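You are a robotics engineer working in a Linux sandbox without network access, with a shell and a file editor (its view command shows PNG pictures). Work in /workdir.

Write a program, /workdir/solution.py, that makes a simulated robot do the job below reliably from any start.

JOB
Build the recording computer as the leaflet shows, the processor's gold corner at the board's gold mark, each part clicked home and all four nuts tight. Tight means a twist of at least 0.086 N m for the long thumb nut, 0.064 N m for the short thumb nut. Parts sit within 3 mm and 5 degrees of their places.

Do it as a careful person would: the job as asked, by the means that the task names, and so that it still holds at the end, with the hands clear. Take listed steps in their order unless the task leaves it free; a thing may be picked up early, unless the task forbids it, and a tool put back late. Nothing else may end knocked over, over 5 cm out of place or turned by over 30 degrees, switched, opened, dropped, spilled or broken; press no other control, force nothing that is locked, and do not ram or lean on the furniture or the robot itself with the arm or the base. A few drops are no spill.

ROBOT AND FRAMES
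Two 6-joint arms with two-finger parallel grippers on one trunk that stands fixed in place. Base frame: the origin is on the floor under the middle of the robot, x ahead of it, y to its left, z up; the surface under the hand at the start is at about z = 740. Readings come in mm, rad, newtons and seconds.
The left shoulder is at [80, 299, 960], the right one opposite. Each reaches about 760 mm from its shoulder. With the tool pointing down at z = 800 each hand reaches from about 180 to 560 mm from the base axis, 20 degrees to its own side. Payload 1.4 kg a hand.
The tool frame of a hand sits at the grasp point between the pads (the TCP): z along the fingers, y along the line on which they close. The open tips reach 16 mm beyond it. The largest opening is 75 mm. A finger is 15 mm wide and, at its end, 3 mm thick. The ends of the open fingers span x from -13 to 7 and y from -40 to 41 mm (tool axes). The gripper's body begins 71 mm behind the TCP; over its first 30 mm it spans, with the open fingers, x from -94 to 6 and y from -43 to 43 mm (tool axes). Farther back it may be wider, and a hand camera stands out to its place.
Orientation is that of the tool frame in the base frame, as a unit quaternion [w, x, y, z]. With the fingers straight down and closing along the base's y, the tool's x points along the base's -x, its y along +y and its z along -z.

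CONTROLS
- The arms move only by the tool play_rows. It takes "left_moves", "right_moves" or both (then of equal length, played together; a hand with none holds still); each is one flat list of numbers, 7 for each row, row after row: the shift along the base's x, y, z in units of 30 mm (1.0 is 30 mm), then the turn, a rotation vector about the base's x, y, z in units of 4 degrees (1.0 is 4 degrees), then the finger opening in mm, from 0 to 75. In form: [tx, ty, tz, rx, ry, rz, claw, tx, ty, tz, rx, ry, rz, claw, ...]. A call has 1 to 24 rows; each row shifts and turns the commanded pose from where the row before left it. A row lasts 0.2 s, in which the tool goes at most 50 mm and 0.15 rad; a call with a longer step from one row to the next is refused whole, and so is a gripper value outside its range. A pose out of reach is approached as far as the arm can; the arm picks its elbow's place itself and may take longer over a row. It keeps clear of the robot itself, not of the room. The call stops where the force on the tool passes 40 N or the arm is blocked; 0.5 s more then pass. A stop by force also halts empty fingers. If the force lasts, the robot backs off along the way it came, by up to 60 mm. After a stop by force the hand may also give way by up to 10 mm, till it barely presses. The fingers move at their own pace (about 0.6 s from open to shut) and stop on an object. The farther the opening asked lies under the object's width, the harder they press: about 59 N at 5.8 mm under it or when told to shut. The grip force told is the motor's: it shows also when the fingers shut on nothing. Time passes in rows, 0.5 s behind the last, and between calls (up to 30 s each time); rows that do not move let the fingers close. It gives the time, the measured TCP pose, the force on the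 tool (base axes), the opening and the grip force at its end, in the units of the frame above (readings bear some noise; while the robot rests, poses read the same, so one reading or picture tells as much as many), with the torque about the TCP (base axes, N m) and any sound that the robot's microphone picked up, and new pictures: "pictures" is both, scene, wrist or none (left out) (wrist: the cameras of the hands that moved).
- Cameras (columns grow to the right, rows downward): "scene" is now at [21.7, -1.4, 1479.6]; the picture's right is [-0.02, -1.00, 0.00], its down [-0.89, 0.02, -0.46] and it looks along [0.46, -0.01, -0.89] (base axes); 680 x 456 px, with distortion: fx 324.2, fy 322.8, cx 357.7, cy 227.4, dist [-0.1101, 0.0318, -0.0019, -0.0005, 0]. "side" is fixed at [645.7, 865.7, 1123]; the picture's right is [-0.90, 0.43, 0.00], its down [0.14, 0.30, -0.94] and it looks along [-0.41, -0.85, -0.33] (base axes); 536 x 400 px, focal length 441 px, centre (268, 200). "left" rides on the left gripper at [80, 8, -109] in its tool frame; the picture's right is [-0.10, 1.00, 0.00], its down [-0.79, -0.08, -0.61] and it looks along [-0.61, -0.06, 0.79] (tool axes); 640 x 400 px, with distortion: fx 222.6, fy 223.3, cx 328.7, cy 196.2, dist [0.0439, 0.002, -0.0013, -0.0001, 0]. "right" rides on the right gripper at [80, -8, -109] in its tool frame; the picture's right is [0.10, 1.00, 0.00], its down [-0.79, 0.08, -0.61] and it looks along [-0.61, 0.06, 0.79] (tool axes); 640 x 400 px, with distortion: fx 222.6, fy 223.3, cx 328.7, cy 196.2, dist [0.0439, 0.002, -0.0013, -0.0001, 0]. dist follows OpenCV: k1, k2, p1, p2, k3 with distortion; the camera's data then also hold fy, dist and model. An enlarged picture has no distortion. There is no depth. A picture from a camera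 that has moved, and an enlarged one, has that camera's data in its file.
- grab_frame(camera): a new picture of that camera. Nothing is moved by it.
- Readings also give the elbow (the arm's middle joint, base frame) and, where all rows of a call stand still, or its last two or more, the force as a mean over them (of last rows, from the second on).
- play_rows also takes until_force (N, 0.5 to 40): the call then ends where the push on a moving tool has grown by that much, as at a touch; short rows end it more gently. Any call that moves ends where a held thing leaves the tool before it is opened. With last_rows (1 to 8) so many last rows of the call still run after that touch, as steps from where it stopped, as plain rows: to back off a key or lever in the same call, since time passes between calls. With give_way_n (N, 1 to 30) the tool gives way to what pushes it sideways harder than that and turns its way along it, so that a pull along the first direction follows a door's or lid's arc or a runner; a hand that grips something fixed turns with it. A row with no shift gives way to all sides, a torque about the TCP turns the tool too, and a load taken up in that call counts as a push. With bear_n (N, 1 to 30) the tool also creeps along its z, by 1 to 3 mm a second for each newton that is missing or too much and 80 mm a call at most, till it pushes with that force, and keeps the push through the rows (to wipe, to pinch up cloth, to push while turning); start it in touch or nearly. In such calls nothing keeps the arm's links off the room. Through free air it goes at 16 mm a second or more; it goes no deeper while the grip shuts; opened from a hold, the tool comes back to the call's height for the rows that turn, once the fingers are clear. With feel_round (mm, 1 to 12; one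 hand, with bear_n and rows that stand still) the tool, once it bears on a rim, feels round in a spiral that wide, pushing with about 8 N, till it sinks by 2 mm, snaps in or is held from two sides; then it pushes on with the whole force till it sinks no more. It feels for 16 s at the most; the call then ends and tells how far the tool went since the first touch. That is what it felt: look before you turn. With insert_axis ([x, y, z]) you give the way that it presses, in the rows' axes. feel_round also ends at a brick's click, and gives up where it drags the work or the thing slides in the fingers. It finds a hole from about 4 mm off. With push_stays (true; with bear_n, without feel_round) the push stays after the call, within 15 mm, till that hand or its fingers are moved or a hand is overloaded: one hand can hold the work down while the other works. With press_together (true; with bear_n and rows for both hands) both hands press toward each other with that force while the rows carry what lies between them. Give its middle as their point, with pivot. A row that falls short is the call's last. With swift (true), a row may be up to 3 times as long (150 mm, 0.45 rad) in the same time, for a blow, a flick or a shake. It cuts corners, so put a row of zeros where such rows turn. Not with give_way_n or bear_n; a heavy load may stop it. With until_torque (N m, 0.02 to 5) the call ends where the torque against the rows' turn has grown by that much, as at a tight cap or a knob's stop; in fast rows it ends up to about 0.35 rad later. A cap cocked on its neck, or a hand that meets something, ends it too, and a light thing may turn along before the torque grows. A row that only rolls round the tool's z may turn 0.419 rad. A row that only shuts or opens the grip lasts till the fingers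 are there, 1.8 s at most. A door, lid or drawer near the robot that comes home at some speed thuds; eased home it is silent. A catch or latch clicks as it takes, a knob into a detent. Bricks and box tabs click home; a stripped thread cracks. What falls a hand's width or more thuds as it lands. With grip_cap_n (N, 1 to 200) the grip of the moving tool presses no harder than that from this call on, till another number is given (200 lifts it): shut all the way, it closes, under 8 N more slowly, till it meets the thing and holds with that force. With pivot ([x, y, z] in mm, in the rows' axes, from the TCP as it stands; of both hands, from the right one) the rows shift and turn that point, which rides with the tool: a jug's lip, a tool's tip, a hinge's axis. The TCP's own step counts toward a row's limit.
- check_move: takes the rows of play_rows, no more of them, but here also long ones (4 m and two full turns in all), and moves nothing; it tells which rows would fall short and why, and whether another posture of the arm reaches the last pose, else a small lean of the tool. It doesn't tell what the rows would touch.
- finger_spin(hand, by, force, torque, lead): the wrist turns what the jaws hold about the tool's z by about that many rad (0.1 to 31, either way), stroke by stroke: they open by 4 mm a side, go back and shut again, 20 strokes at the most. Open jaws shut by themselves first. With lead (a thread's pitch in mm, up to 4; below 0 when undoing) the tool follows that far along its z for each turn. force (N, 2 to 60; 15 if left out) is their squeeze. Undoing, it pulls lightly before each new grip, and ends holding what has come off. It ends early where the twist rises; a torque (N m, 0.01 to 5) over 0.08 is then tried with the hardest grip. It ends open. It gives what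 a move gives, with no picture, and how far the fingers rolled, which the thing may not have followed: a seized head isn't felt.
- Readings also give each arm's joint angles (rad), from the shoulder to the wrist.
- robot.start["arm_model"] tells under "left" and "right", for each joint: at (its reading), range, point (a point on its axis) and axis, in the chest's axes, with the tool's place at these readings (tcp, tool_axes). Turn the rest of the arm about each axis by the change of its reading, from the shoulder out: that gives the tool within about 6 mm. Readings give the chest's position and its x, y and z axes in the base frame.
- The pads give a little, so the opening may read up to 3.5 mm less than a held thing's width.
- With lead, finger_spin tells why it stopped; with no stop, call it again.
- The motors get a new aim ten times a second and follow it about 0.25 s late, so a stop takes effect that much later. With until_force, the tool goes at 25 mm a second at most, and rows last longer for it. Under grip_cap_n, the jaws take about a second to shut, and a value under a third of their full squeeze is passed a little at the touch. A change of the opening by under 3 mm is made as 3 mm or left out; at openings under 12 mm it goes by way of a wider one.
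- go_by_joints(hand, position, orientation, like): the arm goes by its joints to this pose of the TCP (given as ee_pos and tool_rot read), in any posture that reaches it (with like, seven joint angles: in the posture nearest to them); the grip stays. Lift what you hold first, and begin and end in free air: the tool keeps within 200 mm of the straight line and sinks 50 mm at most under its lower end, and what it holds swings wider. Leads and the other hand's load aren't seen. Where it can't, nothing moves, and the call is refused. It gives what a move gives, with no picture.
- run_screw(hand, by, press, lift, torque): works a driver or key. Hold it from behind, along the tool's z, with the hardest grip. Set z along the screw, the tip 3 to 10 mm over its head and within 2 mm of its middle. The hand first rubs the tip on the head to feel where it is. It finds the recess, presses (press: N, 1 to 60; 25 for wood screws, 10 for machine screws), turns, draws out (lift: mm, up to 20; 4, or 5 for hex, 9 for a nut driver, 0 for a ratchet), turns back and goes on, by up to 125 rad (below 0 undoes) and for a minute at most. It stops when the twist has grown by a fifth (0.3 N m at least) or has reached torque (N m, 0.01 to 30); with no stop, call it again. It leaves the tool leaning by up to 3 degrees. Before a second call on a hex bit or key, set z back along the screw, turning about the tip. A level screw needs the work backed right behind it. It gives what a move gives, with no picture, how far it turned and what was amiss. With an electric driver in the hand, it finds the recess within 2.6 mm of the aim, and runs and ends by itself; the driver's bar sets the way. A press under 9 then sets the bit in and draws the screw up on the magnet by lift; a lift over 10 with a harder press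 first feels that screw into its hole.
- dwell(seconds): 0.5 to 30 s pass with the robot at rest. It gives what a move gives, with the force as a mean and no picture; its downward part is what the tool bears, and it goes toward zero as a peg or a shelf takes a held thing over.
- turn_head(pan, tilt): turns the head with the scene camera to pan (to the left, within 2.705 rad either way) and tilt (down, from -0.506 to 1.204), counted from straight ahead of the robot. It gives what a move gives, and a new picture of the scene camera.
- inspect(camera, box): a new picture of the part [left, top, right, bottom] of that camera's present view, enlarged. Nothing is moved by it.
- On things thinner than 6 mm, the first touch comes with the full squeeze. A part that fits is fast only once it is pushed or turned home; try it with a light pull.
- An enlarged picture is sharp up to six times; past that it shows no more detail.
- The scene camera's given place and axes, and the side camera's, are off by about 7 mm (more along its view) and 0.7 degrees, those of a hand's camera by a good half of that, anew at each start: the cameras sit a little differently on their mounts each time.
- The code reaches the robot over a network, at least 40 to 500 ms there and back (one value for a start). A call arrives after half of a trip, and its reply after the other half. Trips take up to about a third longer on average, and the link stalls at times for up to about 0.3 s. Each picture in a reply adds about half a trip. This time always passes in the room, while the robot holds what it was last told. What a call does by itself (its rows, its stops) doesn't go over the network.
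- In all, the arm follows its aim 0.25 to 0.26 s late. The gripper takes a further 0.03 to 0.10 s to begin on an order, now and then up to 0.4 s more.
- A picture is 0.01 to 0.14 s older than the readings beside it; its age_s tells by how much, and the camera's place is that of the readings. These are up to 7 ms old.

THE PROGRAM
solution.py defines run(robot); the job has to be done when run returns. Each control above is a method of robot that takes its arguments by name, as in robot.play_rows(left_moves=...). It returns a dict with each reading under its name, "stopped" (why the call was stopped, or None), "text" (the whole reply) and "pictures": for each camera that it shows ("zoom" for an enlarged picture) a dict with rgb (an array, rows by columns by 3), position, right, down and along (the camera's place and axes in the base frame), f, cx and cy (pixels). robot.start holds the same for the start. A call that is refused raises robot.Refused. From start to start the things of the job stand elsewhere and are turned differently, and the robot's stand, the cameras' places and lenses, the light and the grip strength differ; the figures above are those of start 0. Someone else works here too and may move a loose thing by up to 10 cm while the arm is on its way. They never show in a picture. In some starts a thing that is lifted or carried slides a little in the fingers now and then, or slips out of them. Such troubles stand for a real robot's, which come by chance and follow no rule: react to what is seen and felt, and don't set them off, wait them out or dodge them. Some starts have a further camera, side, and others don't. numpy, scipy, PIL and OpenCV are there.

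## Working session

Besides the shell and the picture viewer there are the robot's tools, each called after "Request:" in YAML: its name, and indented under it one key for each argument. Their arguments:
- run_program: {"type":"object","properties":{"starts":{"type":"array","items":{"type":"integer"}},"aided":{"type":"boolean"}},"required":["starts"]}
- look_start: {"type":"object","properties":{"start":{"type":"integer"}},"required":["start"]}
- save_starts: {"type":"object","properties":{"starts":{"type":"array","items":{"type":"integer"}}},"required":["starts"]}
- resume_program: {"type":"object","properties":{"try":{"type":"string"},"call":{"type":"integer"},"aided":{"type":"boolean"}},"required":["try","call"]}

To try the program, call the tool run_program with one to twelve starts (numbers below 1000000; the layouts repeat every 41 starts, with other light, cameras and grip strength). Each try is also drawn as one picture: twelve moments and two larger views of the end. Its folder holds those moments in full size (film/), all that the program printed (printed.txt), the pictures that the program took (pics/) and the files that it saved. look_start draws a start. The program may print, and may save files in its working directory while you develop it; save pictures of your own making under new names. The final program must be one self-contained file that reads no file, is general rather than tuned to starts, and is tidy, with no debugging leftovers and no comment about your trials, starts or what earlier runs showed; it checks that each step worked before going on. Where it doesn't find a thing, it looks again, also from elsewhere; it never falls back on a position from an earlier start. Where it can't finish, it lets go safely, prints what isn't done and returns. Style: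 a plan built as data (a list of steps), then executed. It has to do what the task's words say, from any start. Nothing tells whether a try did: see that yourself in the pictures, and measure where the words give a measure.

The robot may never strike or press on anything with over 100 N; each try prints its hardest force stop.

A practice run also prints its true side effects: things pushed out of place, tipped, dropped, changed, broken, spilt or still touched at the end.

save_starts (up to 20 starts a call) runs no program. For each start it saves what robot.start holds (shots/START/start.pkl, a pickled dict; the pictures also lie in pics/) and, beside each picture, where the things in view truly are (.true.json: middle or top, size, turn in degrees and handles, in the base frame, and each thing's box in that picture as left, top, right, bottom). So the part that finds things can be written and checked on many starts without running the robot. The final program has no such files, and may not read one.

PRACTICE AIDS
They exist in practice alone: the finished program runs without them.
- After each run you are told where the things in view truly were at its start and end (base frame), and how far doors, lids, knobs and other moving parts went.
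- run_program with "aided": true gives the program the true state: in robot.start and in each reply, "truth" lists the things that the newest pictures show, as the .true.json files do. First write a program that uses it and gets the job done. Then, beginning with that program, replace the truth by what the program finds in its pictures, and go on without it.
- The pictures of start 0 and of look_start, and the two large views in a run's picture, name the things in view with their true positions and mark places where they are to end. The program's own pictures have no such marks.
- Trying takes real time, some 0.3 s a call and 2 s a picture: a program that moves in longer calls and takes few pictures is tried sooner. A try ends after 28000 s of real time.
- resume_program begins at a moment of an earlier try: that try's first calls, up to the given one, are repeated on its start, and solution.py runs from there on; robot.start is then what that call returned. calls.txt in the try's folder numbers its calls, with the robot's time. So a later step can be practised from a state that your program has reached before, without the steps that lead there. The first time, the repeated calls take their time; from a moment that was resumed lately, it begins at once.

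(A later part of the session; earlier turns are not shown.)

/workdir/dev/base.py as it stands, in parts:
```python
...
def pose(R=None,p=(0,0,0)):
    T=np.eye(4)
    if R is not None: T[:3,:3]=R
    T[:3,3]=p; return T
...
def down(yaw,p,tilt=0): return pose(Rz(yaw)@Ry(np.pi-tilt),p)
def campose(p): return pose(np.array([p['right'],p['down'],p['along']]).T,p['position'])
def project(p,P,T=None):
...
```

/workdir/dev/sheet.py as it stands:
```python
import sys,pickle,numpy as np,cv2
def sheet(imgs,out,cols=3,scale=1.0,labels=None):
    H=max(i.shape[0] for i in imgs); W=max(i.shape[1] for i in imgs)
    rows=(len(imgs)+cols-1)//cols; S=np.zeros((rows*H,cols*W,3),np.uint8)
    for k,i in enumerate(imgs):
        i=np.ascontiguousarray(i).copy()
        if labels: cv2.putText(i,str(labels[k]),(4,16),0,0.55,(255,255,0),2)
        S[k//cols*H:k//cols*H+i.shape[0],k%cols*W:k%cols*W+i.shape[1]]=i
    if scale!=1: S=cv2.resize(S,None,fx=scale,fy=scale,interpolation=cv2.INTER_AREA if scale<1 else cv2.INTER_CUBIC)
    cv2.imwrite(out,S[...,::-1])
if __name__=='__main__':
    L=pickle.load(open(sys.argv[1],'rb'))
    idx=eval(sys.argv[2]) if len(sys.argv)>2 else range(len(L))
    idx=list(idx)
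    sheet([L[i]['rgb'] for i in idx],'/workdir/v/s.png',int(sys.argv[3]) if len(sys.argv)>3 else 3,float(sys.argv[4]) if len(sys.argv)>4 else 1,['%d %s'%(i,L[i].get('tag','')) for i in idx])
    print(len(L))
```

View /workdir/v/s.png

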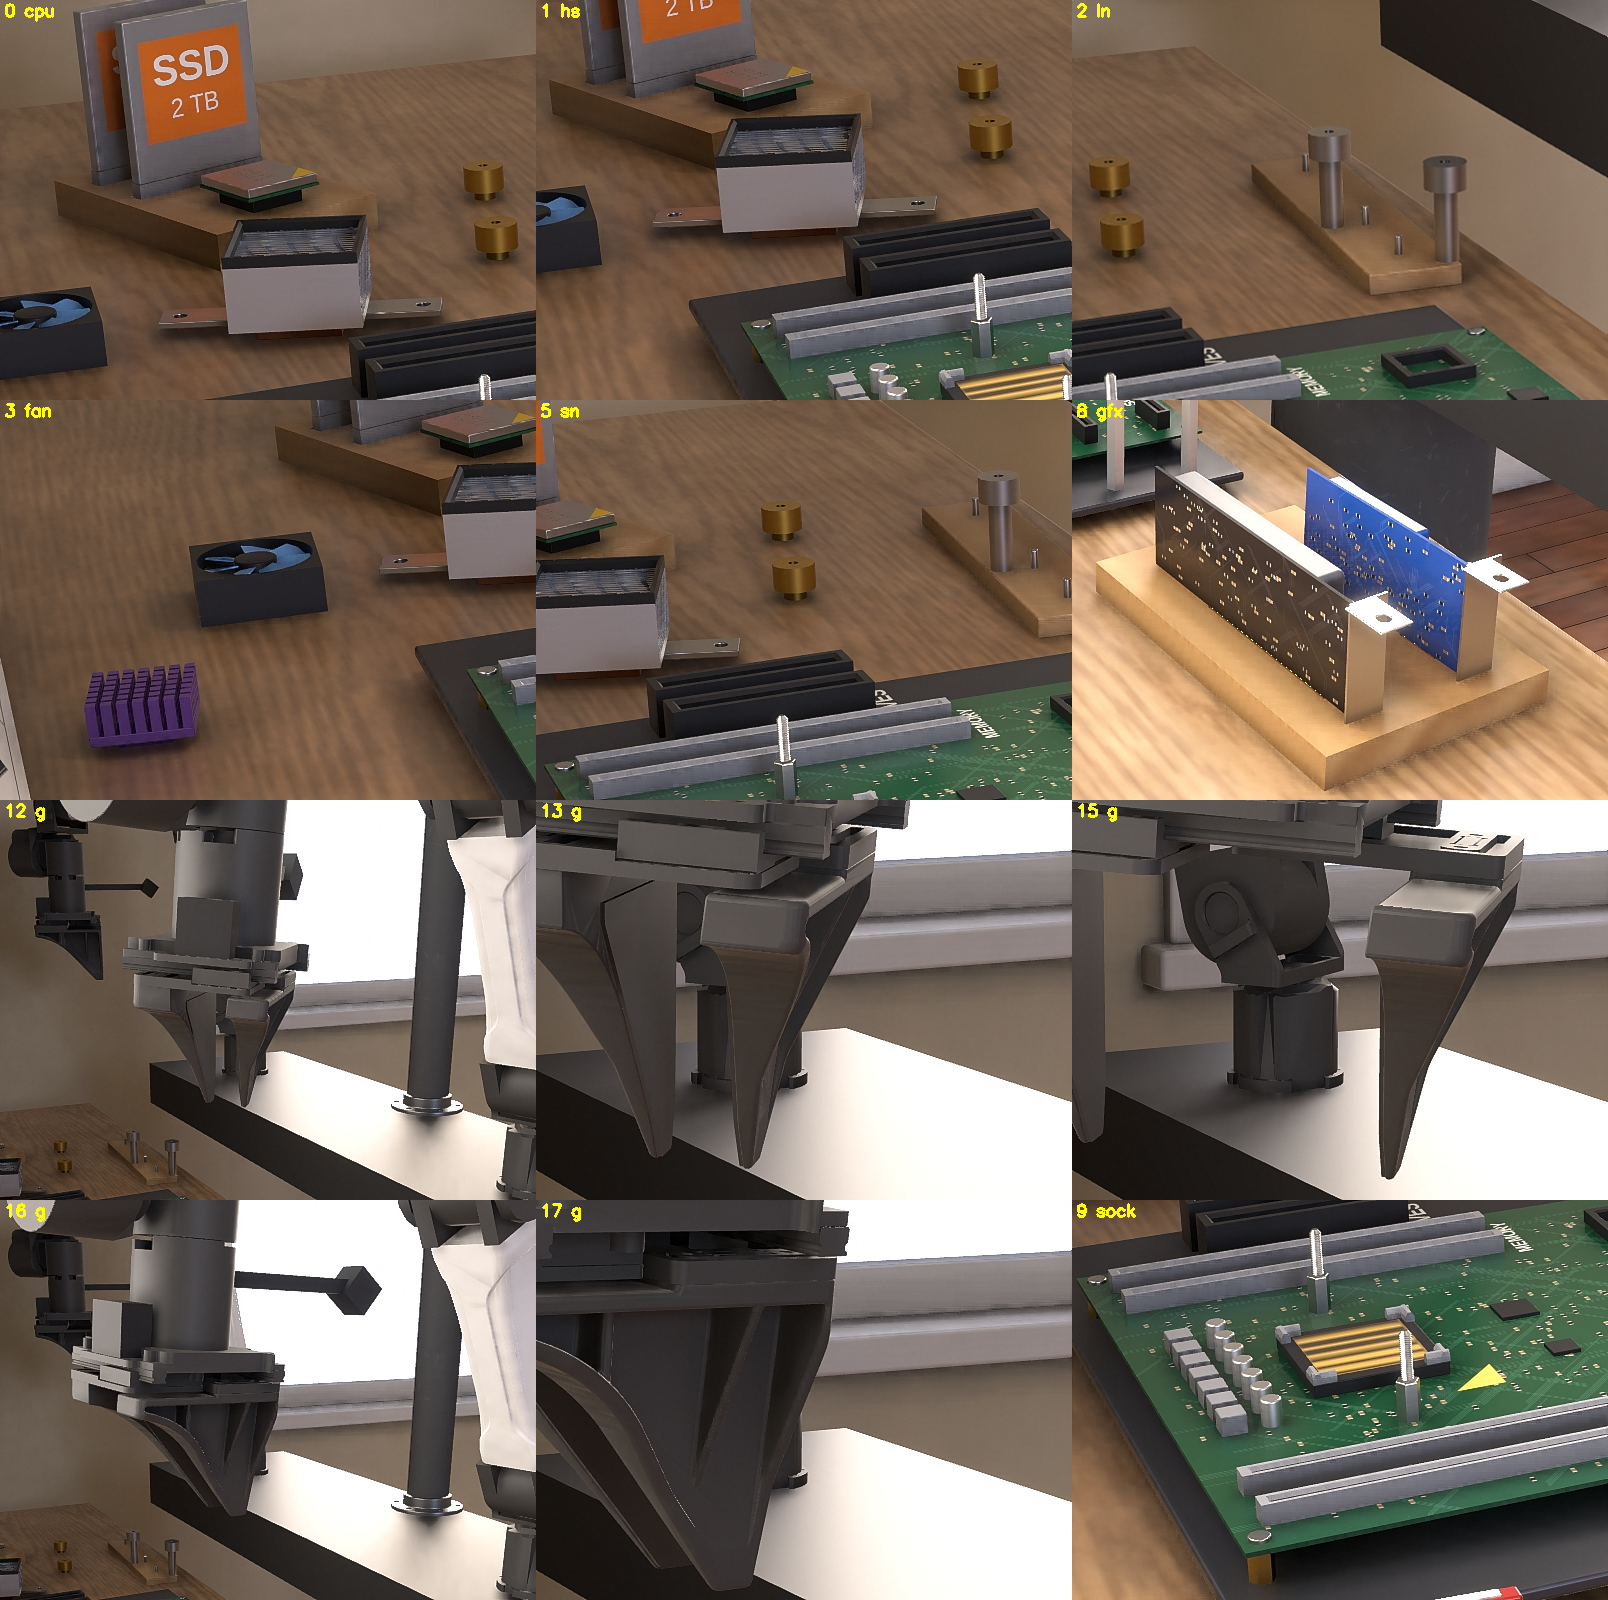

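```bash
cd /workdir
cat > src/a_geometry.py <<'EOF'
import itertools

import cv2
import numpy as np
from scipy.spatial import ConvexHull
from scipy.spatial.transform import Rotation

TABLE = 740.0
HANDS = {"left": -1, "right": 1}
X, Y, Z = np.eye(3)
PI = np.pi
rad = np.radians
norm = np.linalg.norm


class Trouble(Exception):
    """A move or a step did not work as planned."""


# ---------------------------------------------------------------- poses (4 x 4, mm)

def shift(x=0.0, y=0.0, z=0.0):
    T = np.eye(4)
    T[:3, 3] = x, y, z
    return T


def turn(vector):
    T = np.eye(4)
    T[:3, :3] = cv2.Rodrigues(np.array(vector, float))[0]
    return T


def turn_of(T):
    return Rotation.from_matrix(T[:3, :3]).as_rotvec()


def at(T, point):
    """The pose T, moved to a point."""
    T = T.copy()
    T[:3, 3] = point
    return T


def axes(x, y, z, point=(0, 0, 0)):
    T = shift(*point)
    T[:3, :3] = np.array([x, y, z], float).T
    return T


def inv(T):
    return axes(*T[:3, :3], -T[:3, 3] @ T[:3, :3])


def apply(T, points):
    return np.asarray(points, float) @ T[:3, :3].T + T[:3, 3]


def nudged(T, step):
    """T turned about its own origin by step[:3] and shifted by step[3:], in the outer axes."""
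    return at(turn(step[:3]) @ T, T[:3, 3] + step[3:])


def step_to(A, B):
    return np.r_[turn_of(B @ inv(A)), B[:3, 3] - A[:3, 3]]


def apart(A, B):
    """Distance in mm and angle in degrees between two poses."""
    step = step_to(A, B)
    return norm(step[3:]), np.degrees(norm(step[:3]))


def unit(v):
    return v / np.maximum(norm(v, axis=-1, keepdims=True), 1e-9)


def yaw_of(T):
    return np.arctan2(T[1, 0], T[0, 0])


def flat(x, y, yaw, z=TABLE):
    return shift(x, y, z) @ turn(Z * yaw)


def swing(a, b):
    """The least turn that takes direction a to direction b."""
    return turn(unit(np.cross(a, b)) * np.arccos(np.clip(unit(a) @ unit(b), -1, 1)))


# ---------------------------------------------------------------- shapes

class Shape:
    """Convex solids for sight and clearance, edges for fitting, and coloured spots for telling things apart."""

    def __init__(self, spacing=2.5):
        self.spacing = spacing
        self.solids = []
        self.rollers = []
        self.wire = np.zeros((0, 3))
        self.edges = np.zeros((0, 7))
        self.spots = {}

    def _along(self, a, b):
        count = max(1, int(round(norm(b - a) / self.spacing)))
        return a + np.outer((np.arange(count) + 0.5) / count, b - a)

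    def line(self, a, b, weight=1.0):
        a, b = np.array(a, float), np.array(b, float)
        if weight:
            rows = [np.r_[p, unit(b - a), weight] for p in self._along(a, b)]
            self.edges = np.vstack([self.edges, rows])
        return self

    def loop(self, corners, weight=1.0):
        for a, b in zip(corners, np.roll(corners, 1, axis=0)):
            self.line(a, b, weight)
        return self

    def rect(self, xs, ys, z, weight=1.0):
        return self.loop([(xs[i], ys[j], z) for i, j in ((0, 0), (1, 0), (1, 1), (0, 1))], weight)

    def ring(self, x, y, z, radius, weight=1.0, frame=np.eye(4)):
        count = max(12, int(2 * PI * radius / self.spacing))
        a = np.arange(count) * 2 * PI / count
        points = np.c_[x + radius * np.cos(a), y + radius * np.sin(a), np.full(count, z)]
        tangents = np.c_[-np.sin(a), np.cos(a), 0 * a] @ frame[:3, :3].T
        if weight:
            self.edges = np.vstack([self.edges, np.c_[apply(frame, points), tangents, np.full(count, weight)]])
        return self

    def solid(self, corners):
        corners = np.array(corners, float)
        hull = ConvexHull(corners)
        middle = corners.mean(0)
        self.solids.append((np.unique(hull.equations.round(5), axis=0), middle, norm(corners - middle, axis=1).max()))
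        wire = [corners[hull.vertices]]
        for face, others, plane in zip(hull.simplices, hull.neighbors, hull.equations):
            for k, other in enumerate(others):
                a, b = np.delete(face, k)
                if tuple(plane) < tuple(hull.equations[other]) and plane[:3] @ hull.equations[other][:3] < 0.99:
                    wire.append(self._along(corners[a], corners[b]))
        self.wire = np.vstack([self.wire] + wire)
        return self

    def box(self, xs, ys, zs, top=1.0, sides=1.0, foot=1.0):
        """A box; top, sides and foot weigh its edges in a fit."""
        self.solid(list(itertools.product(xs, ys, zs)))
        self.rect(xs, ys, zs[1], top).rect(xs, ys, zs[0], foot)
        for x, y in itertools.product(xs, ys):
            self.line((x, y, zs[0]), (x, y, zs[1]), sides)
        return self

    def rod(self, x, y, radius, zs, top=1.0, sides=1.0, foot=1.0):
        a = np.arange(8) * PI / 4
        self.solid([(x + radius * np.cos(t), y + radius * np.sin(t), z) for t in a for z in zs])
        self.ring(x, y, zs[1], radius, top).ring(x, y, zs[0], radius, foot)
        if sides:
            self.rollers.append((self._along(np.array([x, y, zs[0]]), np.array([x, y, zs[1]])), radius, sides))
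        return self

    def paint(self, colour, xs, ys, zs, count=5):
        grid = [np.linspace(*span, count) if np.ndim(span) else [span] for span in (xs, ys, zs)]
        return self.dots(colour, list(itertools.product(*grid)))

    def dots(self, colour, points):
        self.spots[colour] = np.vstack([self.spots.get(colour, np.zeros((0, 3))), points])
        return self

    def outline(self, eye):
        """Edge points, their directions and weights as seen from an eye, with the flanks of rods."""
        rows = [self.edges]
        for axis, radius, weight in self.rollers:
            aside = unit(np.cross(Z, eye - axis[0])) * radius
            rows += [np.c_[axis + s * aside, np.tile(np.r_[Z, weight], (len(axis), 1))] for s in (1, -1)]
        return np.vstack(rows)

    def hides(self, eye, points, margin=-0.1):
        """Which points lie behind or in the shape, grown by a margin, as seen from an eye."""
        hidden = np.zeros(len(points), bool)
        length = norm(points - eye, axis=1)
        ways = (points - eye) / np.maximum(length, 1e-6)[:, None]
        for planes, middle, size in self.solids:
            depth = np.clip(ways @ (middle - eye), 0, length)
            near = np.flatnonzero(~hidden & (norm(eye + ways * depth[:, None] - middle, axis=1) < size + 2 * abs(margin)))
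            if len(near):
                rate = ways[near] @ planes[:, :3].T
                rate[abs(rate) < 1e-9] = 1e-9
                meet = (margin - planes[:, :3] @ eye - planes[:, 3]) / rate
                enter = np.where(rate < 0, meet, 0).max(1)
                leave = np.where(rate > 0, meet, np.inf).min(1)
                hidden[near] = (enter < leave) & (enter < length[near] - 0.2)
        return hidden

    def distance(self, points, enough):
        """The least distance from points to the shape, exact only below `enough`."""
        least = enough
        for planes, middle, size in self.solids:
            near = points[((points - middle) ** 2).sum(1) < (size + max(least, 0)) ** 2]
            if len(near):
                least = min(least, (near @ planes[:, :3].T + planes[:, 3]).max(1).min())
        return least

    def ball(self):
        if not hasattr(self, "_ball"):
            middle = (self.wire.max(0) + self.wire.min(0)) / 2
            self._ball = middle, norm(self.wire - middle, axis=1).max()
        return self._ball


def hidden(bodies, eye, points, margin=-0.1):
    """Which points are hidden by any of the bodies, given as (shape, pose)."""
    result = np.zeros(len(points), bool)
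    for shape, T in bodies:
        back = inv(T)
        result |= shape.hides(apply(back, eye), apply(back, points), margin)
    return result


def clearance(movers, bodies, enough=12.0):
    """The least gap between two lists of bodies, exact only below `enough`."""
    least = enough
    for (a, A), (b, B) in itertools.product(movers, bodies):
        (middle_a, size_a), (middle_b, size_b) = a.ball(), b.ball()
        if norm(apply(A, middle_a) - apply(B, middle_b)) < size_a + size_b + least:
            T = inv(B) @ A
            least = b.distance(apply(T, a.wire), least)
            least = a.distance(apply(inv(T), b.wire), least)
    return least
EOF
cat > src/c_vision.py <<'EOF'
from a_geometry import *


# ---------------------------------------------------------------- pictures

class Picture:
    """An undistorted picture and the pose of the camera that took it."""

    def __init__(self, shot, pose=None):
        self.rgb = shot["rgb"]
        self.f = shot["f"]
        self.centre = np.array([shot["cx"], shot["cy"]])
        self.told = axes(unit(np.array(shot["right"])), unit(np.array(shot["down"])), unit(np.array(shot["along"])),
                         shot["position"])
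        self.told = at(turn(turn_of(self.told)), shot["position"])
        self.pose = self.told if pose is None else pose
        self.size = np.array(self.rgb.shape[1::-1])
        self.screens = []
        self.cache = {}

    @property
    def eye(self):
        return self.pose[:3, 3]

    def project(self, points):
        p = apply(inv(self.pose), points)
        return self.f * p[..., :2] / np.maximum(p[..., 2:], 1.0) + self.centre

    def rays(self, pixels):
        p = (np.asarray(pixels, float) - self.centre) / self.f
        return np.concatenate([p, np.ones_like(p[..., :1])], -1) @ self.pose[:3, :3].T

    def on_level(self, pixels, z):
        way = self.rays(pixels)
        return self.eye + way * (z - self.eye[2]) / way[..., 2:]

    def inside(self, pixels, border=3):
        return ((pixels > border) & (pixels < self.size - 1 - border)).all(-1)

    def grain(self, points):
        """Millimetres per pixel at these points."""
        return np.maximum(apply(inv(self.pose), points)[..., 2], 1.0) / self.f

    def slopes(self, points):
        """How the pixels of points move as the points move: n x 2 x 3."""
        p = apply(inv(self.pose), points)
        R = self.pose[:3, :3].T
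        return (R[None, :2] - (p[:, :2] / p[:, 2:])[:, :, None] * R[None, 2:]) * (self.f / p[:, 2])[:, None, None]

    def smooth(self, sigma=0.7):
        if sigma not in self.cache:
            self.cache[sigma] = cv2.GaussianBlur(self.rgb.astype(np.float32), (0, 0), sigma)
        return self.cache[sigma]

    def plan_view(self, grid, size, image=None):
        """The picture laid on a plane; grid takes (column, row, 0) to the world. Also gives where it is valid."""
        K = np.array([[self.f, 0, self.centre[0]], [0, self.f, self.centre[1]], [0, 0, 1]])
        H = K @ (inv(self.pose) @ grid)[:3, [0, 1, 3]]
        laid = cv2.warpPerspective(self.rgb if image is None else image, H, size, borderMode=cv2.BORDER_REPLICATE,
                                   flags=cv2.INTER_LINEAR | cv2.WARP_INVERSE_MAP)
        full = np.pad(np.ones(self.size[::-1] - 4, np.uint8), 2)
        valid = cv2.warpPerspective(full, H, size, flags=cv2.INTER_NEAREST | cv2.WARP_INVERSE_MAP)
        ahead = H[2, 0] * np.arange(size[0]) + H[2, 1] * np.arange(size[1])[:, None] + H[2, 2] > 1
        return laid, valid & ahead


def sample(image, pixels):
    shape = pixels.shape[:-1]
    pixels = pixels.reshape(-1, 2).astype(np.float32)
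    count = len(pixels)
    pixels = np.pad(pixels, ((0, 256 - count % 256), (0, 0))).reshape(-1, 256, 2)
    values = cv2.remap(image, pixels, None, cv2.INTER_LINEAR, borderMode=cv2.BORDER_REPLICATE)
    return values.reshape((-1,) + image.shape[2:])[:count].reshape(shape + image.shape[2:])


def rigid_slopes(points, pivot):
    """How points move with a small turn about a pivot and a small shift: n x 3 x 6."""
    arms = points - pivot
    return np.concatenate([np.stack([np.cross(a, arms) for a in (X, Y, Z)], -1),
                           np.broadcast_to(np.eye(3), (len(points), 3, 3))], -1)


def spread(degrees, mm):
    """Information matrix of a pose that is known this well in each axis."""
    return np.diag(np.r_[rad(np.ones(3) * degrees), np.ones(3) * mm] ** -2.0)


# ---------------------------------------------------------------- texture charts, by which a camera finds its pose

def texture(rgb, sigma):
    grey = np.log(rgb.astype(np.float32).mean(2) + 12)
    fine = cv2.GaussianBlur(grey, (0, 0), sigma) - cv2.GaussianBlur(grey, (0, 0), 3.5 * sigma)
    return fine / np.sqrt(cv2.GaussianBlur(fine * fine, (0, 0), 6 * sigma) + 1e-5)


class Chart:
    """The texture of a flat surface, laid out from pictures of known pose."""

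    def __init__(self, pictures, frame, xs, ys, z, cell, patch):
        self.frame = frame
        self.cell = cell
        self.half = int(patch / cell / 2)
        self.grid = shift(xs[0], ys[0], z) @ np.diag([cell, cell, 1, 1])
        self.size = int((xs[1] - xs[0]) / cell), int((ys[1] - ys[0]) / cell)
        total = np.zeros(self.size[::-1] + (4,), np.float32)
        for picture in pictures:
            laid, valid = picture.plan_view(frame @ self.grid, self.size)
            weight = cv2.distanceTransform(np.pad(valid, 1), cv2.DIST_L2, 3)[1:-1, 1:-1, None] ** 2
            total += np.dstack([laid, valid]) * weight
        self.rgb = total[..., :3] / (total[..., 3:] + 1e-6)
        self.valid = (total[..., 3] > 0).astype(np.uint8)
        self.texture = texture(self.rgb, 1.2)

    def points(self, cells):
        cells = np.asarray(cells, float)
        return apply(self.frame @ self.grid, np.concatenate([cells, 0 * cells[..., :1]], -1))

    def cells(self, points):
        return apply(np.linalg.inv(self.frame @ self.grid), points)[..., :2]

    def patches(self, picture, bodies, most):
        """Middles of patches of the chart that the picture should show freely and sharply."""
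        h = self.half
        cells = np.mgrid[h:self.size[0] - h:h, h:self.size[1] - h:h].reshape(2, -1).T
        cells = cells[cv2.blur(self.valid.astype(np.float32), (2 * h + 1, 2 * h + 1))[cells[:, 1], cells[:, 0]] > 0.9]
        middles = self.points(cells)
        sight = middles - picture.eye
        coarse = picture.grain(middles) * norm(sight, axis=1) / np.maximum(-sight[:, 2], 1)
        cells = cells[picture.inside(picture.project(middles)) & (coarse < 4.0 * self.cell)]
        probes = self.points(cells[:, None] + 0.8 * h * np.array(list(itertools.product((-1, 0, 1), repeat=2))))
        free = picture.inside(picture.project(probes), 0).all(1)
        cells, probes = cells[free], probes[free]
        covered = hidden(bodies + picture.screens, picture.eye, probes.reshape(-1, 3) + 0.3 * Z).reshape(-1, 9)
        cells = cells[covered.sum(1) <= 1]
        return cells[np.random.default_rng(0).permutation(len(cells))[:most]]

    def matches(self, picture, cells, reach):
        """For each patch that is found: its point, its pixel and the weights of its two directions."""
        h, r = self.half, int(reach / self.cell) + 2
        if not len(cells):
            return []
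        low = cells.min(0) - h - r - 8
        size = tuple(int(v) for v in cells.max(0) + h + r + 9 - low)
        finest = np.percentile(picture.grain(self.points(cells)), 30)
        source = picture.smooth(round(max(0.3, 0.4 * self.cell / finest), 1))
        seen = texture(picture.plan_view(self.frame @ self.grid @ shift(*low), size, source)[0], 1.2)
        found = []
        for cell in cells:
            (x, y), (u, v) = cell, cell - low
            score = cv2.matchTemplate(seen[v - h - r:v + h + r + 1, u - h - r:u + h + r + 1],
                                      self.texture[y - h:y + h + 1, x - h:x + h + 1], cv2.TM_CCOEFF_NORMED)
            _, best, _, (i, j) = cv2.minMaxLoc(score)
            if best < 0.5 or min(i, j) == 0 or max(i, j) == 2 * r:
                continue
            s = score[j - 1:j + 2, i - 1:i + 2]
            twist = (s[0, 2] + s[2, 0] - s[0, 0] - s[2, 2]) / 4
            bend = np.array([[2 * best - s[1, 0] - s[1, 2], twist], [twist, 2 * best - s[0, 1] - s[2, 1]]])
            firm, ways = np.linalg.eigh(bend)
            firm = np.maximum(firm, 1e-3)
            offset = ways @ (ways.T @ [s[1, 2] - s[1, 0], s[2, 1] - s[0, 1]] / 2 / firm)
            place = self.points(cell + [i - r, j - r] + np.clip(offset, -1, 1))
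            weights = (ways * np.sqrt(firm / (1.05 - best))).T @ self.frame[:2, :2].T / self.cell
            found.append((self.points(cell), picture.project(place), 3.0 * weights))
        return found


def locate(picture, charts, bodies, reach, degrees, mm):
    """Corrects the picture's pose by the charts. Gives the number of agreeing patches and the pose's covariance."""
    guess, prior = picture.pose, spread(degrees, mm)
    agreeing, information = 0, prior
    while True:
        found = [m for chart in charts for m in chart.matches(picture, chart.patches(picture, bodies, 160), reach)]
        if len(found) < 6:
            picture.pose = guess
            return 0, np.linalg.inv(prior)
        points, pixels, weights = (np.array(column) for column in zip(*found))

        def misfit():
            seen = picture.on_level(pixels, points[:, 2:])
            way = (seen - picture.eye) / (seen - picture.eye)[:, 2:]
            J = rigid_slopes(seen, picture.eye)
            return np.einsum("nij,nj->ni", weights, (points - seen)[:, :2]), weights @ (J - way[:, :, None] * J[:, 2:])[:, :2]

        if reach > 4:
            miss, J = misfit()
            picks = np.random.default_rng(0).integers(len(points), size=(400, 4))
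            A, b = J[picks].reshape(-1, 8, 6), miss[picks].reshape(-1, 8, 1)
            steps = np.linalg.solve(A.transpose(0, 2, 1) @ A + prior, A.transpose(0, 2, 1) @ b)[..., 0]
            votes = np.exp(-((miss - np.einsum("nij,kj->kni", J, steps)) ** 2).sum(2) / 30).sum(1)
            picture.pose = nudged(picture.pose, steps[votes.argmax()])
        for scale in (5, 3, 2, 1.5, 1.5, 1.5):
            miss, J = misfit()
            trust = 1 / (1 + (miss ** 2).sum(1) / scale ** 2) ** 2
            information = np.einsum("n,nij,nik->jk", trust, J, J) + prior
            pull = np.einsum("n,nij,ni->j", trust, J, miss) + prior @ step_to(picture.pose, guess)
            picture.pose = nudged(picture.pose, np.linalg.solve(information, pull))
        agreeing = int((trust > 0.25).sum())
        if reach <= 3:
            return agreeing, np.linalg.inv(information)
        reach = 3 if reach <= 12 else 8
EOF
cat > dev/t_loc.py <<'EOF'
import sys,time,pickle; sys.path.insert(0,'/workdir/src'); np_=None
from c_vision import *
np.set_printoptions(precision=2,suppress=True,linewidth=170)
L=pickle.load(open('/workdir/runs/005_start0/log.pkl','rb'))
T4=pickle.load(open('/workdir/dev/T004.pkl','rb')); B=flat(380,40,rad(-89))
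S=B@T4['scene']
sc=[Picture(p,S) for p in L[1:16]]
t=time.time(); table=Chart(sc,np.eye(4),(130,760),(-650,700),740,1.0,36); print(time.time()-t)
cv2.imwrite('/workdir/v/s.png',np.vstack([table.rgb[::-1,::-1].transpose(1,0,2)[::-1,::-1][::-1,::-1][...,::-1],np.dstack([128+50*table.texture[::-1,::-1].T]*3)]).clip(0,255).astype(np.uint8))
seen=set()
for i,p in enumerate(L):
    if p['tag'] in seen or p['cam'] not in HANDS or p['box'] is None: continue
    seen.add(p['tag']); pic=Picture(p); t=time.time()
    n,C=locate(pic,[table],[],35,4,15); s=step_to(pic.told,pic.pose); sd=np.sqrt(np.diag(C))
    print(i,p['tag'],n,np.degrees(s[:3]),s[3:],np.degrees(sd[:3]),sd[3:],'%.2f'%(time.time()-t))
EOF
python3 dev/t_loc.py
```

```text
0.3522486686706543
26 r0 62 [-1.76 -0.77 -0.22] [ 3.58 10.4   5.71] [0.02 0.04 0.02] [0.15 0.22 0.23] 0.21
32 r1 34 [-1.15 -1.1  -0.17] [-2.87  3.97  9.51] [0.07 0.04 0.04] [0.27 0.4  0.15] 0.18
39 r2 49 [-1.48  0.05 -0.28] [11.11  3.54  3.94] [0.05 0.03 0.03] [0.19 0.3  0.17] 0.19
44 r3 81 [-1.5  -0.07 -0.2 ] [10.16  3.42  4.01] [0.02 0.02 0.02] [0.1  0.19 0.14] 0.18
47 r4 92 [-1.48 -0.74 -1.17] [-1.01  9.    6.14] [0.03 0.04 0.03] [0.08 0.33 0.3 ] 0.19
51 l5 36 [-2.83 -2.61 -3.86] [-6.31 10.87  0.71] [0.04 0.05 0.05] [0.18 0.56 0.4 ] 0.20
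54 l6 34 [-2.23 -3.37 -3.62] [-7.07 10.6  -1.31] [0.06 0.06 0.04] [0.2  0.49 0.35] 0.20
57 l7 51 [-3.07 -2.53 -3.63] [-5.02  2.27 12.69] [0.04 0.04 0.02] [0.2  0.3  0.22] 0.19
61 l8 28 [-2.93 -2.54 -3.77] [ 5.01 13.38 -0.42] [0.06 0.07 0.04] [0.32 0.39 0.26] 0.19
65 l9 31 [-1.73 -3.96 -3.48] [ 2.54 13.46  2.04] [0.06 0.05 0.04] [0.29 0.45 0.29] 0.18
68 l10 74 [-2.23 -3.78 -3.73] [-6.15  0.46  9.66] [0.04 0.02 0.02] [0.13 0.32 0.19] 0.19
71 fing75 22 [-2.97 -0.12 -3.56] [ 5.87  9.89 -2.65] [0.08 0.13 0.06] [1.06 0.67 0.41] 0.18
75 fing40 22 [-2.97 -0.14 -3.58] [ 5.73  9.81 -2.73] [0.07 0.1  0.04] [0.72 0.56 0.34] 0.18
77 fing20 29 [-2.97 -0.11 -3.59] [ 5.89  9.92 -2.68] [0.07 0.09 0.04] [0.66 0.49 0.29] 0.18
81 fing0 6 [-6.42 -2.6  -6.09] [ 14.35  26.85 -37.72] [0.2  0.56 0.11] [2.48 1.44 2.17] 0.18
```

View /workdir/v/s.png

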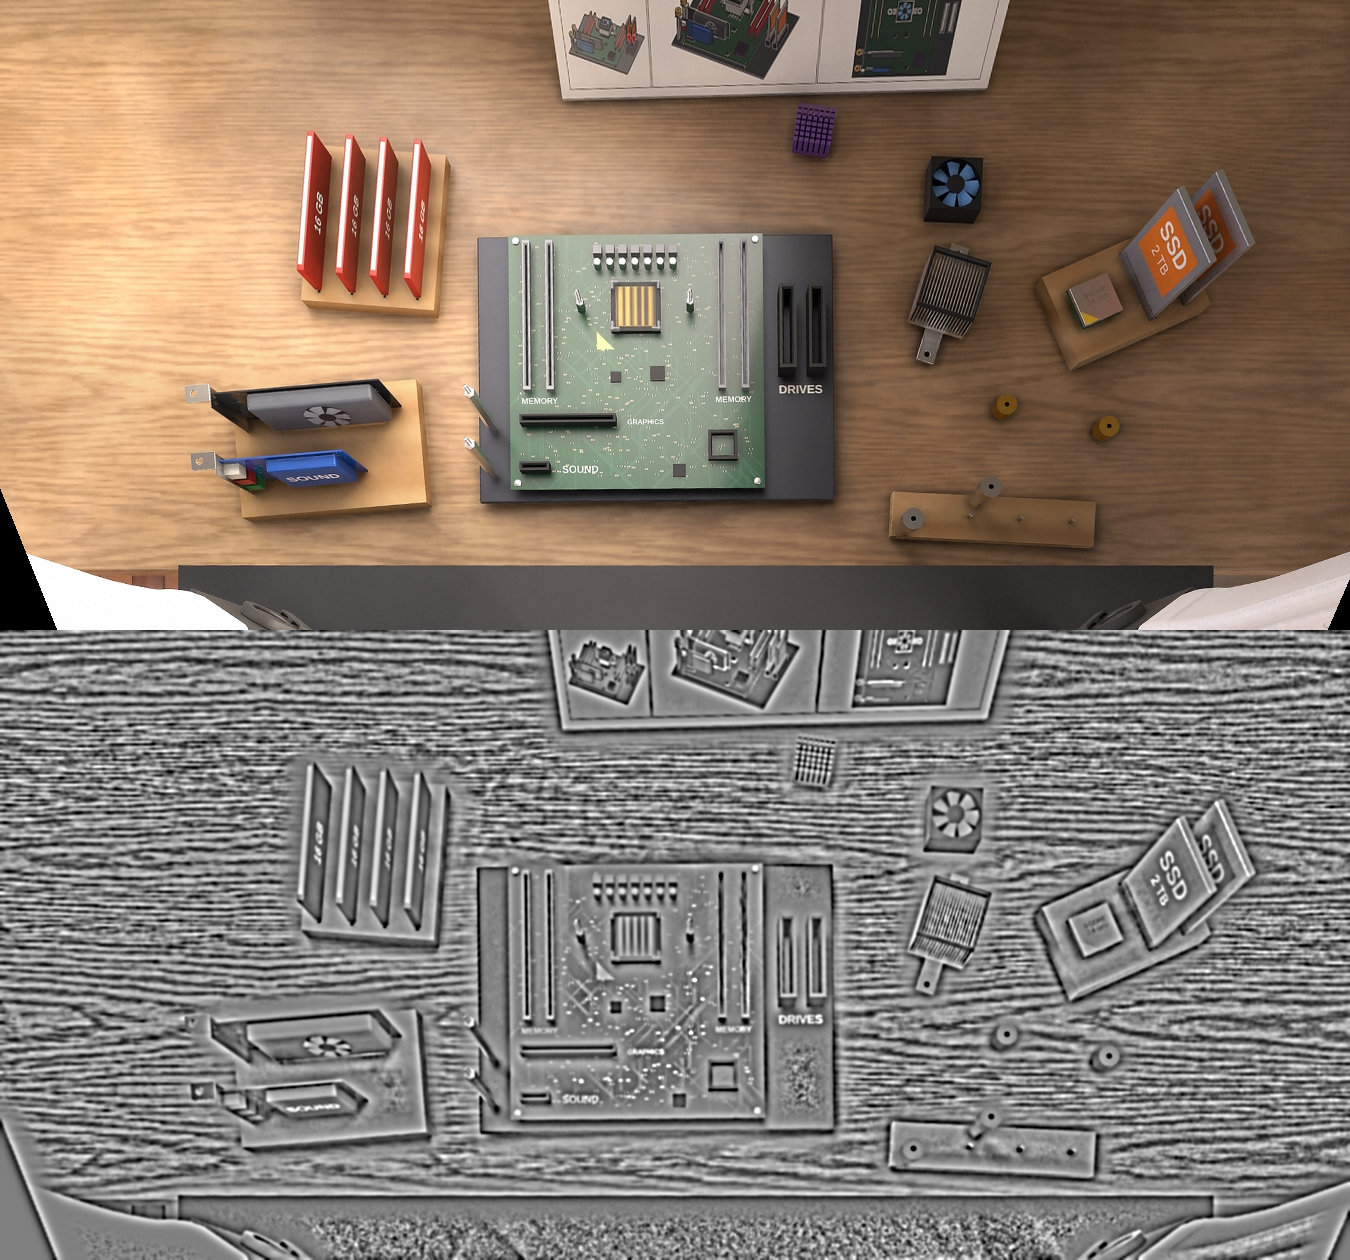

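```bash
cd /workdir && cat >> src/c_vision.py <<'EOF'


# ---------------------------------------------------------------- fitting shapes to the edges in pictures

def contrast(change, level):
    """Strength of a change of colour; a change of hue counts more than one of light."""
    change = change / (level + 20)
    light = change.mean(-1, keepdims=True)
    return np.sqrt(light[..., 0] ** 2 + 4 * ((change - light) ** 2).sum(-1))


def visible_edges(picture, shape, pose, bodies):
    """Indices into the shape's outline, points, directions and weights of the edges that the picture should show."""
    rows = shape.outline(apply(inv(pose), picture.eye))
    points, tangents = apply(pose, rows[:, :3]), rows[:, 3:6] @ pose[:3, :3].T
    keep = np.flatnonzero(picture.inside(picture.project(points))
                          & (abs((tangents * unit(points - picture.eye)).sum(1)) < 0.95))
    keep = keep[~hidden([(shape, pose)], picture.eye, points[keep])]
    keep = keep[~hidden(bodies, picture.eye, points[keep])]
    keep = keep[~hidden(picture.screens, picture.eye, points[keep], 0.5)]
    return keep, points[keep], tangents[keep], rows[keep, 6]


def edge_offsets(picture, points, tangents, reach):
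    """For each edge point: the way across it, how far off (mm) the likeliest edge in the picture lies, how clear it is."""
    grain = picture.grain(points)
    slopes = picture.slopes(points)
    along = unit(np.einsum("nij,nj->ni", slopes, tangents))
    across = along[:, ::-1] * [-1, 1]
    span = np.clip(reach / grain, 2.0, 40.0)
    steps = np.linspace(-1, 1, 25 if span.max() < 10 else 61)
    gap = (span * (steps[1] - steps[0]))[:, None]
    pixels = picture.project(points)[:, None] + across[:, None] * (span[:, None] * steps)[..., None]
    image = picture.smooth()
    before, after = (sum(sample(image, pixels + (0.7 * s * across + t * along)[:, None]) for t in (-2, 0, 2)) / 3
                     for s in (-1, 1))
    strength = contrast(after - before, (before + after).mean(1, keepdims=True) / 2)
    left, middle, right = strength[:, :-2], strength[:, 1:-1], strength[:, 2:]
    clear = middle ** 2 / (middle ** 2 + 0.07 ** 2) * ((middle >= left) & (middle >= right))
    best = (clear * middle ** 0.3 * np.exp(-1.2 * steps[1:-1] ** 2)).argmax(1)[:, None]
    left, middle, right, clear = (np.take_along_axis(a, best, 1) for a in (left, middle, right, clear))
    fine = np.clip((right - left) / (2 * np.maximum(2 * middle - left - right, 1e-6)), -1, 1)
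    offsets = (span[:, None] * steps[best + 1] + fine * gap)[:, 0]
    return np.einsum("ni,nij->nj", across, slopes) * grain[:, None], offsets * grain, clear[:, 0]


def fit(shape, pose, pictures, bodies, prior, reaches=(3, 1.5, 0.8), guess=None):
    """Moves a shape onto its edges. Gives the pose, the share of its edges that were found, and the information."""
    guess = pose if guess is None else guess
    share, information = 0.0, prior
    for reach in reaches:
        seen = [(p, *visible_edges(p, shape, pose, bodies)[1:]) for p in pictures]
        seen = [(p, apply(inv(pose), points), tangents, weights) for p, points, tangents, weights in seen if len(points) > 3]
        if not seen:
            return pose, 0.0, prior
        for _ in range(3):
            columns = []
            for picture, local, tangents, weights in seen:
                points = apply(pose, local)
                ways, offsets, clear = edge_offsets(picture, points, tangents, reach)
                J = np.einsum("ni,nij->nj", ways, rigid_slopes(points, pose[:3, 3]))
                columns.append((J, offsets, clear, weights, picture.grain(points) + 0.15))
            J, offsets, clear, weights, grain = (np.concatenate(c) for c in zip(*columns))
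            step = np.zeros(6)
            for scale in (0.8, 0.5, 0.3, 0.3):
                scale = np.maximum(scale * reach, 0.7 * grain)
                trust = weights * clear / (1 + ((offsets - J @ step) / scale) ** 2) ** 2 / (grain + 0.3 * scale) ** 2
                information = J.T @ (J * trust[:, None]) + prior
                step = np.linalg.solve(information, J.T @ (trust * offsets) + prior @ step_to(pose, guess))
            pose = nudged(pose, step)
            share = (weights * clear * np.exp(-((offsets - J @ step) / (1.3 * grain)) ** 2)).sum() / weights.sum()
    return pose, share, information
EOF
cat > dev/meas.py <<'EOF'
import sys,time,pickle; sys.path.insert(0,'/workdir/src'); sys.path.insert(0,'/workdir/dev')
from c_vision import *
from sheet import sheet
np.set_printoptions(precision=2,suppress=True,linewidth=170)
def draw(pic,bodies,scale=1,crop=None,col=(0,255,255),size=(420,300)):
    """overlay; crop: world point + mm half width"""
    A=np.array([[scale,0,(scale-1)/2],[0,scale,(scale-1)/2]],float); out=tuple(int(v) for v in pic.size*scale)
    if crop is not None:
        c=pic.project(np.array([crop[0]],float))[0]; s=size[0]/2/(crop[1]/pic.grain(np.array([crop[0]],float))[0])
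        A=np.array([[s,0,size[0]/2-s*c[0]],[0,s,size[1]/2-s*c[1]]]); out=size
    im=cv2.warpAffine(pic.rgb,A,out,flags=cv2.INTER_CUBIC)
    for k,(sh,T) in enumerate(bodies):
        _,P,t,w=visible_edges(pic,sh,T,bodies[:k]+bodies[k+1:])
        for a,b in zip(pic.project(P-0.35*t),pic.project(P+0.35*t)):
            cv2.line(im,tuple(int(v) for v in (A@np.r_[a,1])*16),tuple(int(v) for v in (A@np.r_[b,1])*16),col,1,cv2.LINE_AA,4)
    return im
def shows(pic,P): 
    P=np.array([P],float); return pic.inside(pic.project(P),20)[0] and apply(inv(pic.pose),P)[0,2]>0
def tune(make,par,pose,pics,free_pose=(),bodies=(),reaches=(3,2,1.2,0.8,0.6),fixed=(),groups=False):
    par=dict(par); names=[n for n in par if n not in fixed]
    for reach in reaches:
      for it in range(2):
        sh=make(**par); alt=[make(**dict(par,**{n:par[n]+1e-3})) for n in names]; rows=[]
        gs=sorted({p.group for p in pics}) if groups else []
        for p in pics:
            keep,P,t,w=visible_edges(p,sh,pose,list(bodies))
            if len(P)<3: continue
            eye=apply(inv(pose),p.eye); ways,off,clear=edge_offsets(p,P,t,reach); o=sh.outline(eye)
            J=[]
            for a in alt:
                oa=a.outline(eye); J.append(((apply(pose,oa[keep,:3])-P)*ways).sum(1)*1e3 if len(oa)==len(o) else 0*off)
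            Jp=np.einsum('ni,nij->nj',ways,rigid_slopes(P,pose[:3,3]))[:,list(free_pose)]
            Jg=np.zeros((len(P),6*len(gs)))
            if gs: k=gs.index(p.group); Jg[:,6*k:6*k+6]=-np.einsum('ni,nij->nj',ways,rigid_slopes(P,p.eye))
            rows.append((np.c_[np.array(J).T.reshape(len(P),-1),Jp,Jg],off,w*clear/(p.grain(P)+.1)**2))
        J,off,w=(np.concatenate(c) for c in zip(*rows)); x=np.zeros(J.shape[1])
        D=np.diag(np.r_[np.ones(len(names)+len(free_pose))*2,np.tile([1e7,1e7,1e7,100,100,100],len(gs))])
        for _ in range(5):
            tr=w/(1+((off-J@x)/(0.3*reach))**2)**2; H=J.T@(J*tr[:,None])+D; x=np.linalg.solve(H,J.T@(tr*off))
        for n,v in zip(names,x): par[n]+=v
        s=np.zeros(6); s[list(free_pose)]=x[len(names):len(names)+len(free_pose)]; pose=nudged(pose,s)
        for p in pics:
            if gs: k=len(names)+len(free_pose)+6*gs.index(p.group); p.pose=nudged(p.pose,x[k:k+6])
    sd=np.sqrt(np.diag(np.linalg.inv(H)))
    print(' '.join('%s=%.2f%s'%(n,par[n],'?' if s>0.15 else '') for n,s in zip(names,sd)),'| pose',pose[:3,3],np.degrees(turn_of(pose)))
    return par,pose
EOF
cat > dev/m_board.py <<'EOF'
from meas import *
L=pickle.load(open('/workdir/runs/004_start0/log.pkl','rb')); T4=pickle.load(open('/workdir/dev/T004.pkl','rb'))
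pics=[Picture(p,T4[p['tag']]) for p in L]
for p,q in zip(pics,L): p.group=q['tag']
def make(px,py,pz,bx0,bx1,by0,by1,bz,r1,r2,r3,r4,ry0,ry1,rw,rz,rg,re,gx0,gx1,gy,gw,gz,gg,ge,sx1,sy,cx,cy,cw,ci,cz,d1,d2,dy0,dy1,dw,dz,dg,de,kx,ky,kw,kz,ki,**k):
    s=Shape()
    s.box((-px,px),(-py,py),(0,pz),sides=0,foot=0).box((bx0,bx1),(by0,by1),(bz-1.6,bz),sides=0,foot=0)
    for x in (r1,r2,r3,r4): s.box((x-rw,x+rw),(ry0,ry1),(bz,rz)).rect((x-rg,x+rg),(ry0+re,ry1-re),rz)
    for x1,y in ((gx1,gy),(sx1,sy)): s.box((gx0,x1),(y-gw,y+gw),(bz,gz)).rect((gx0+ge,x1-ge),(y-gg,y+gg),gz)
    s.box((cx-cw,cx+cw),(cy-cw,cy+cw),(bz,cz)).rect((cx-ci,cx+ci),(cy-ci,cy+ci),cz)
    for x in (d1,d2): s.box((x-dw,x+dw),(dy0,dy1),(pz,dz)).rect((x-dg,x+dg),(dy0+de,dy1-de),dz)
    s.box((kx-kw,kx+kw),(ky-kw,ky+kw),(bz,kz)).rect((kx-ki,kx+ki),(ky-ki,ky+ki),kz)
    return s
par=dict(px=175.5,py=131,pz=1,bx0=-145.5,bx1=103.5,by0=-114,by1=135,bz=14,r1=-127,r2=-104.5,r3=62.5,r4=85,ry0=-18,ry1=126,rw=4,rz=22,rg=1.5,re=3,gx0=-135,gx1=-41,gy=-47,gw=4.5,gz=24,gg=1.5,ge=3,sx1=-107,sy=-93,cx=62,cy=-73,cw=14,ci=11,cz=19,d1=125,d2=153,dy0=-6,dy1=74,dw=8,dz=26,dg=4,de=4,kx=-21,ky=62,kw=24,kz=19,ki=20)
B=turn(Z*rad(-0.45))
par,B=tune(make,par,B,pics,free_pose=(2,),fixed=('bz',),reaches=(4,3,2,1.2,0.8,0.6))
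sheet([draw(pics[i],[(make(**par),B)]) for i in (13,16,17,14,29,30)],'/workdir/v/s.png',3,1)
pickle.dump((par,B),open('/workdir/dev/board_par.pkl','wb'))
EOF
cd dev; time python3 m_board.py
```

```text
px=174.36 py=129.93 pz=0.24 bx0=-146.07 bx1=103.30 by0=-113.91 by1=135.46 r1=-127.62 r2=-105.13 r3=62.36 r4=84.86 ry0=-19.06 ry1=126.75 rw=3.52 rz=20.04 rg=0.95 re=4.37 gx0=-134.76 gx1=-41.26 gy=-48.50 gw=4.12 gz=25.30 gg=2.30 ge=1.98 sx1=-106.11 sy=-94.44 cx=62.38 cy=-73.01 cw=14.33 ci=10.41 cz=18.98 d1=125.34 d2=153.91 dy0=-7.41 dy1=74.97 dw=6.80 dz=23.73 dg=4.50 de=6.61 kx=-21.38 ky=61.89 kw=24.01 kz=19.05 ki=19.48 | pose [0. 0. 0.] [ 0.    0.   -0.46]
real	0m29.304s
user	0m30.812s
sys	0m0.280s
```

View /workdir/v/s.png

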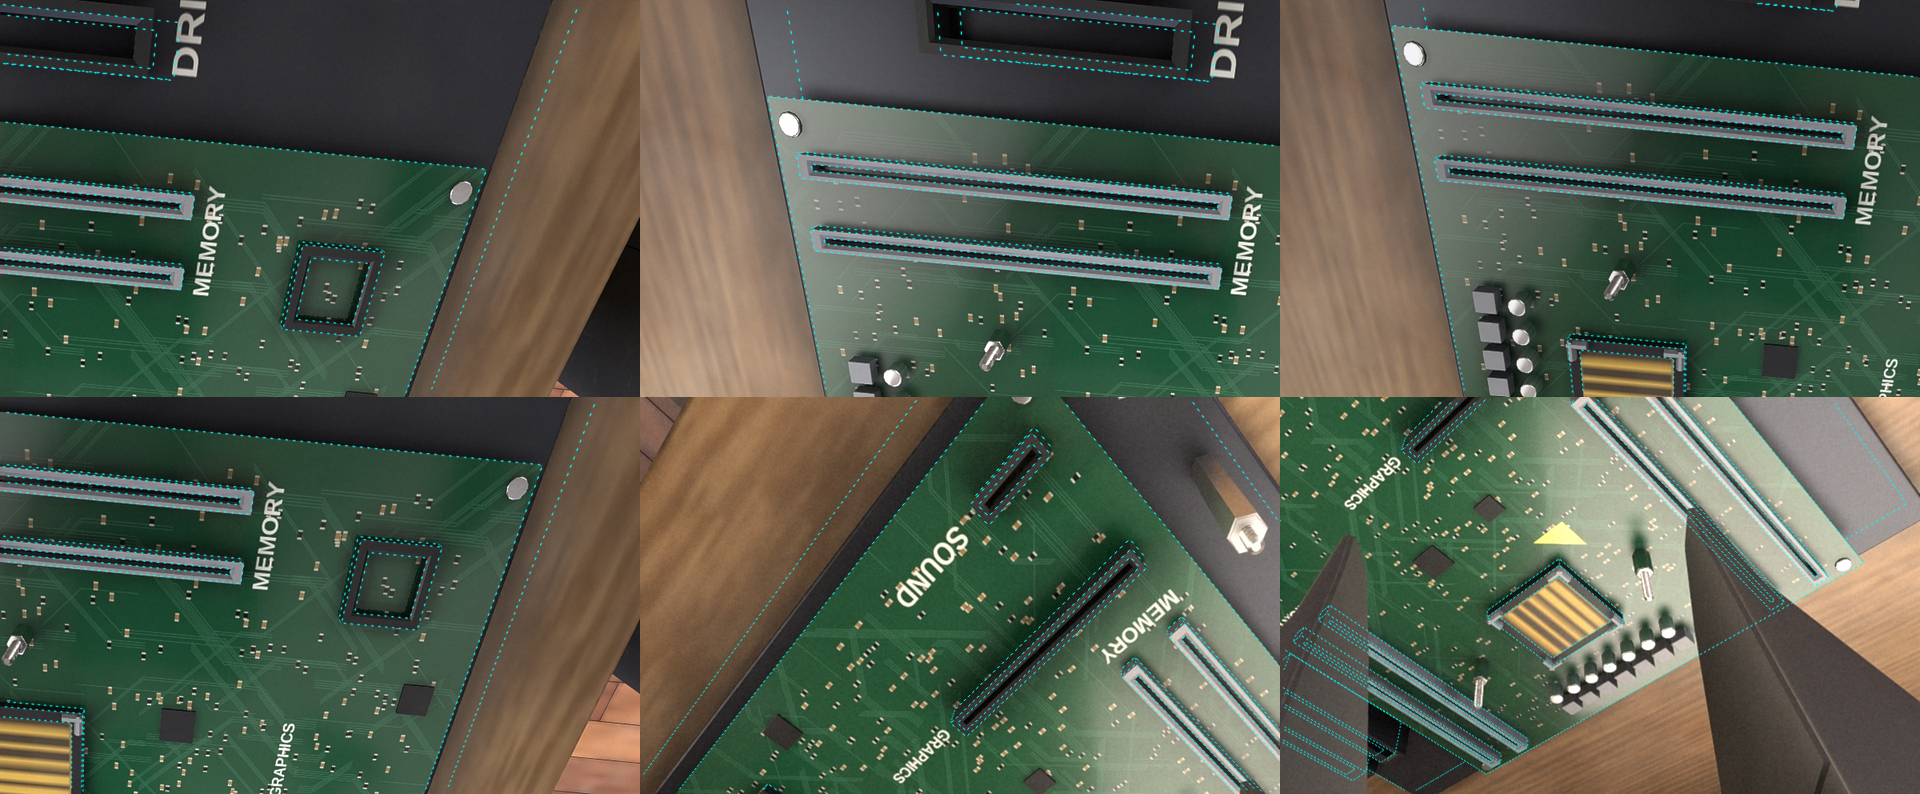

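```bash
cd /workdir/dev && python3 - <<'EOF'
s=open('m_board.py').read()
s=s.replace("def make(px,py,","def make(px0,px1,py0,py1,").replace("s.box((-px,px),(-py,py),(0,pz),sides=0,foot=0)","s.box((px0,px1),(py0,py1),(pz-3,pz),sides=0,foot=0)")
s=s.replace("px=175.5,py=131,pz=1","px0=-180,px1=176,py0=-122,py1=143,pz=-3").replace("dy0=-6,dy1=74,dw=8,dz=26,dg=4,de=4","dy0=-3,dy1=80,dw=8.5,dz=19,dg=4.5,de=4").replace("d1=125,d2=153","d1=127,d2=155.5")
open('m_board.py','w').write(s)
EOF
python3 m_board.py
```

```text
px0=-180.52 px1=174.36 py0=-121.62 py1=143.30 pz=0.21 bx0=-146.07 bx1=103.30 by0=-113.91 by1=135.45 r1=-127.63 r2=-105.14 r3=62.36 r4=84.86 ry0=-19.05 ry1=126.75 rw=3.52 rz=20.04 rg=0.95 re=4.37 gx0=-134.76 gx1=-41.26 gy=-48.50 gw=4.12 gz=25.30 gg=2.30 ge=1.98 sx1=-106.11 sy=-94.44 cx=62.38 cy=-73.01 cw=14.33 ci=10.41 cz=18.98 d1=125.82 d2=154.36 dy0=0.51 dy1=79.01 dw=7.30 dz=21.17 dg=4.59 de=-0.03 kx=-21.38 ky=61.88 kw=24.01 kz=19.05 ki=19.48 | pose [0. 0. 0.] [ 0.    0.   -0.46]
```

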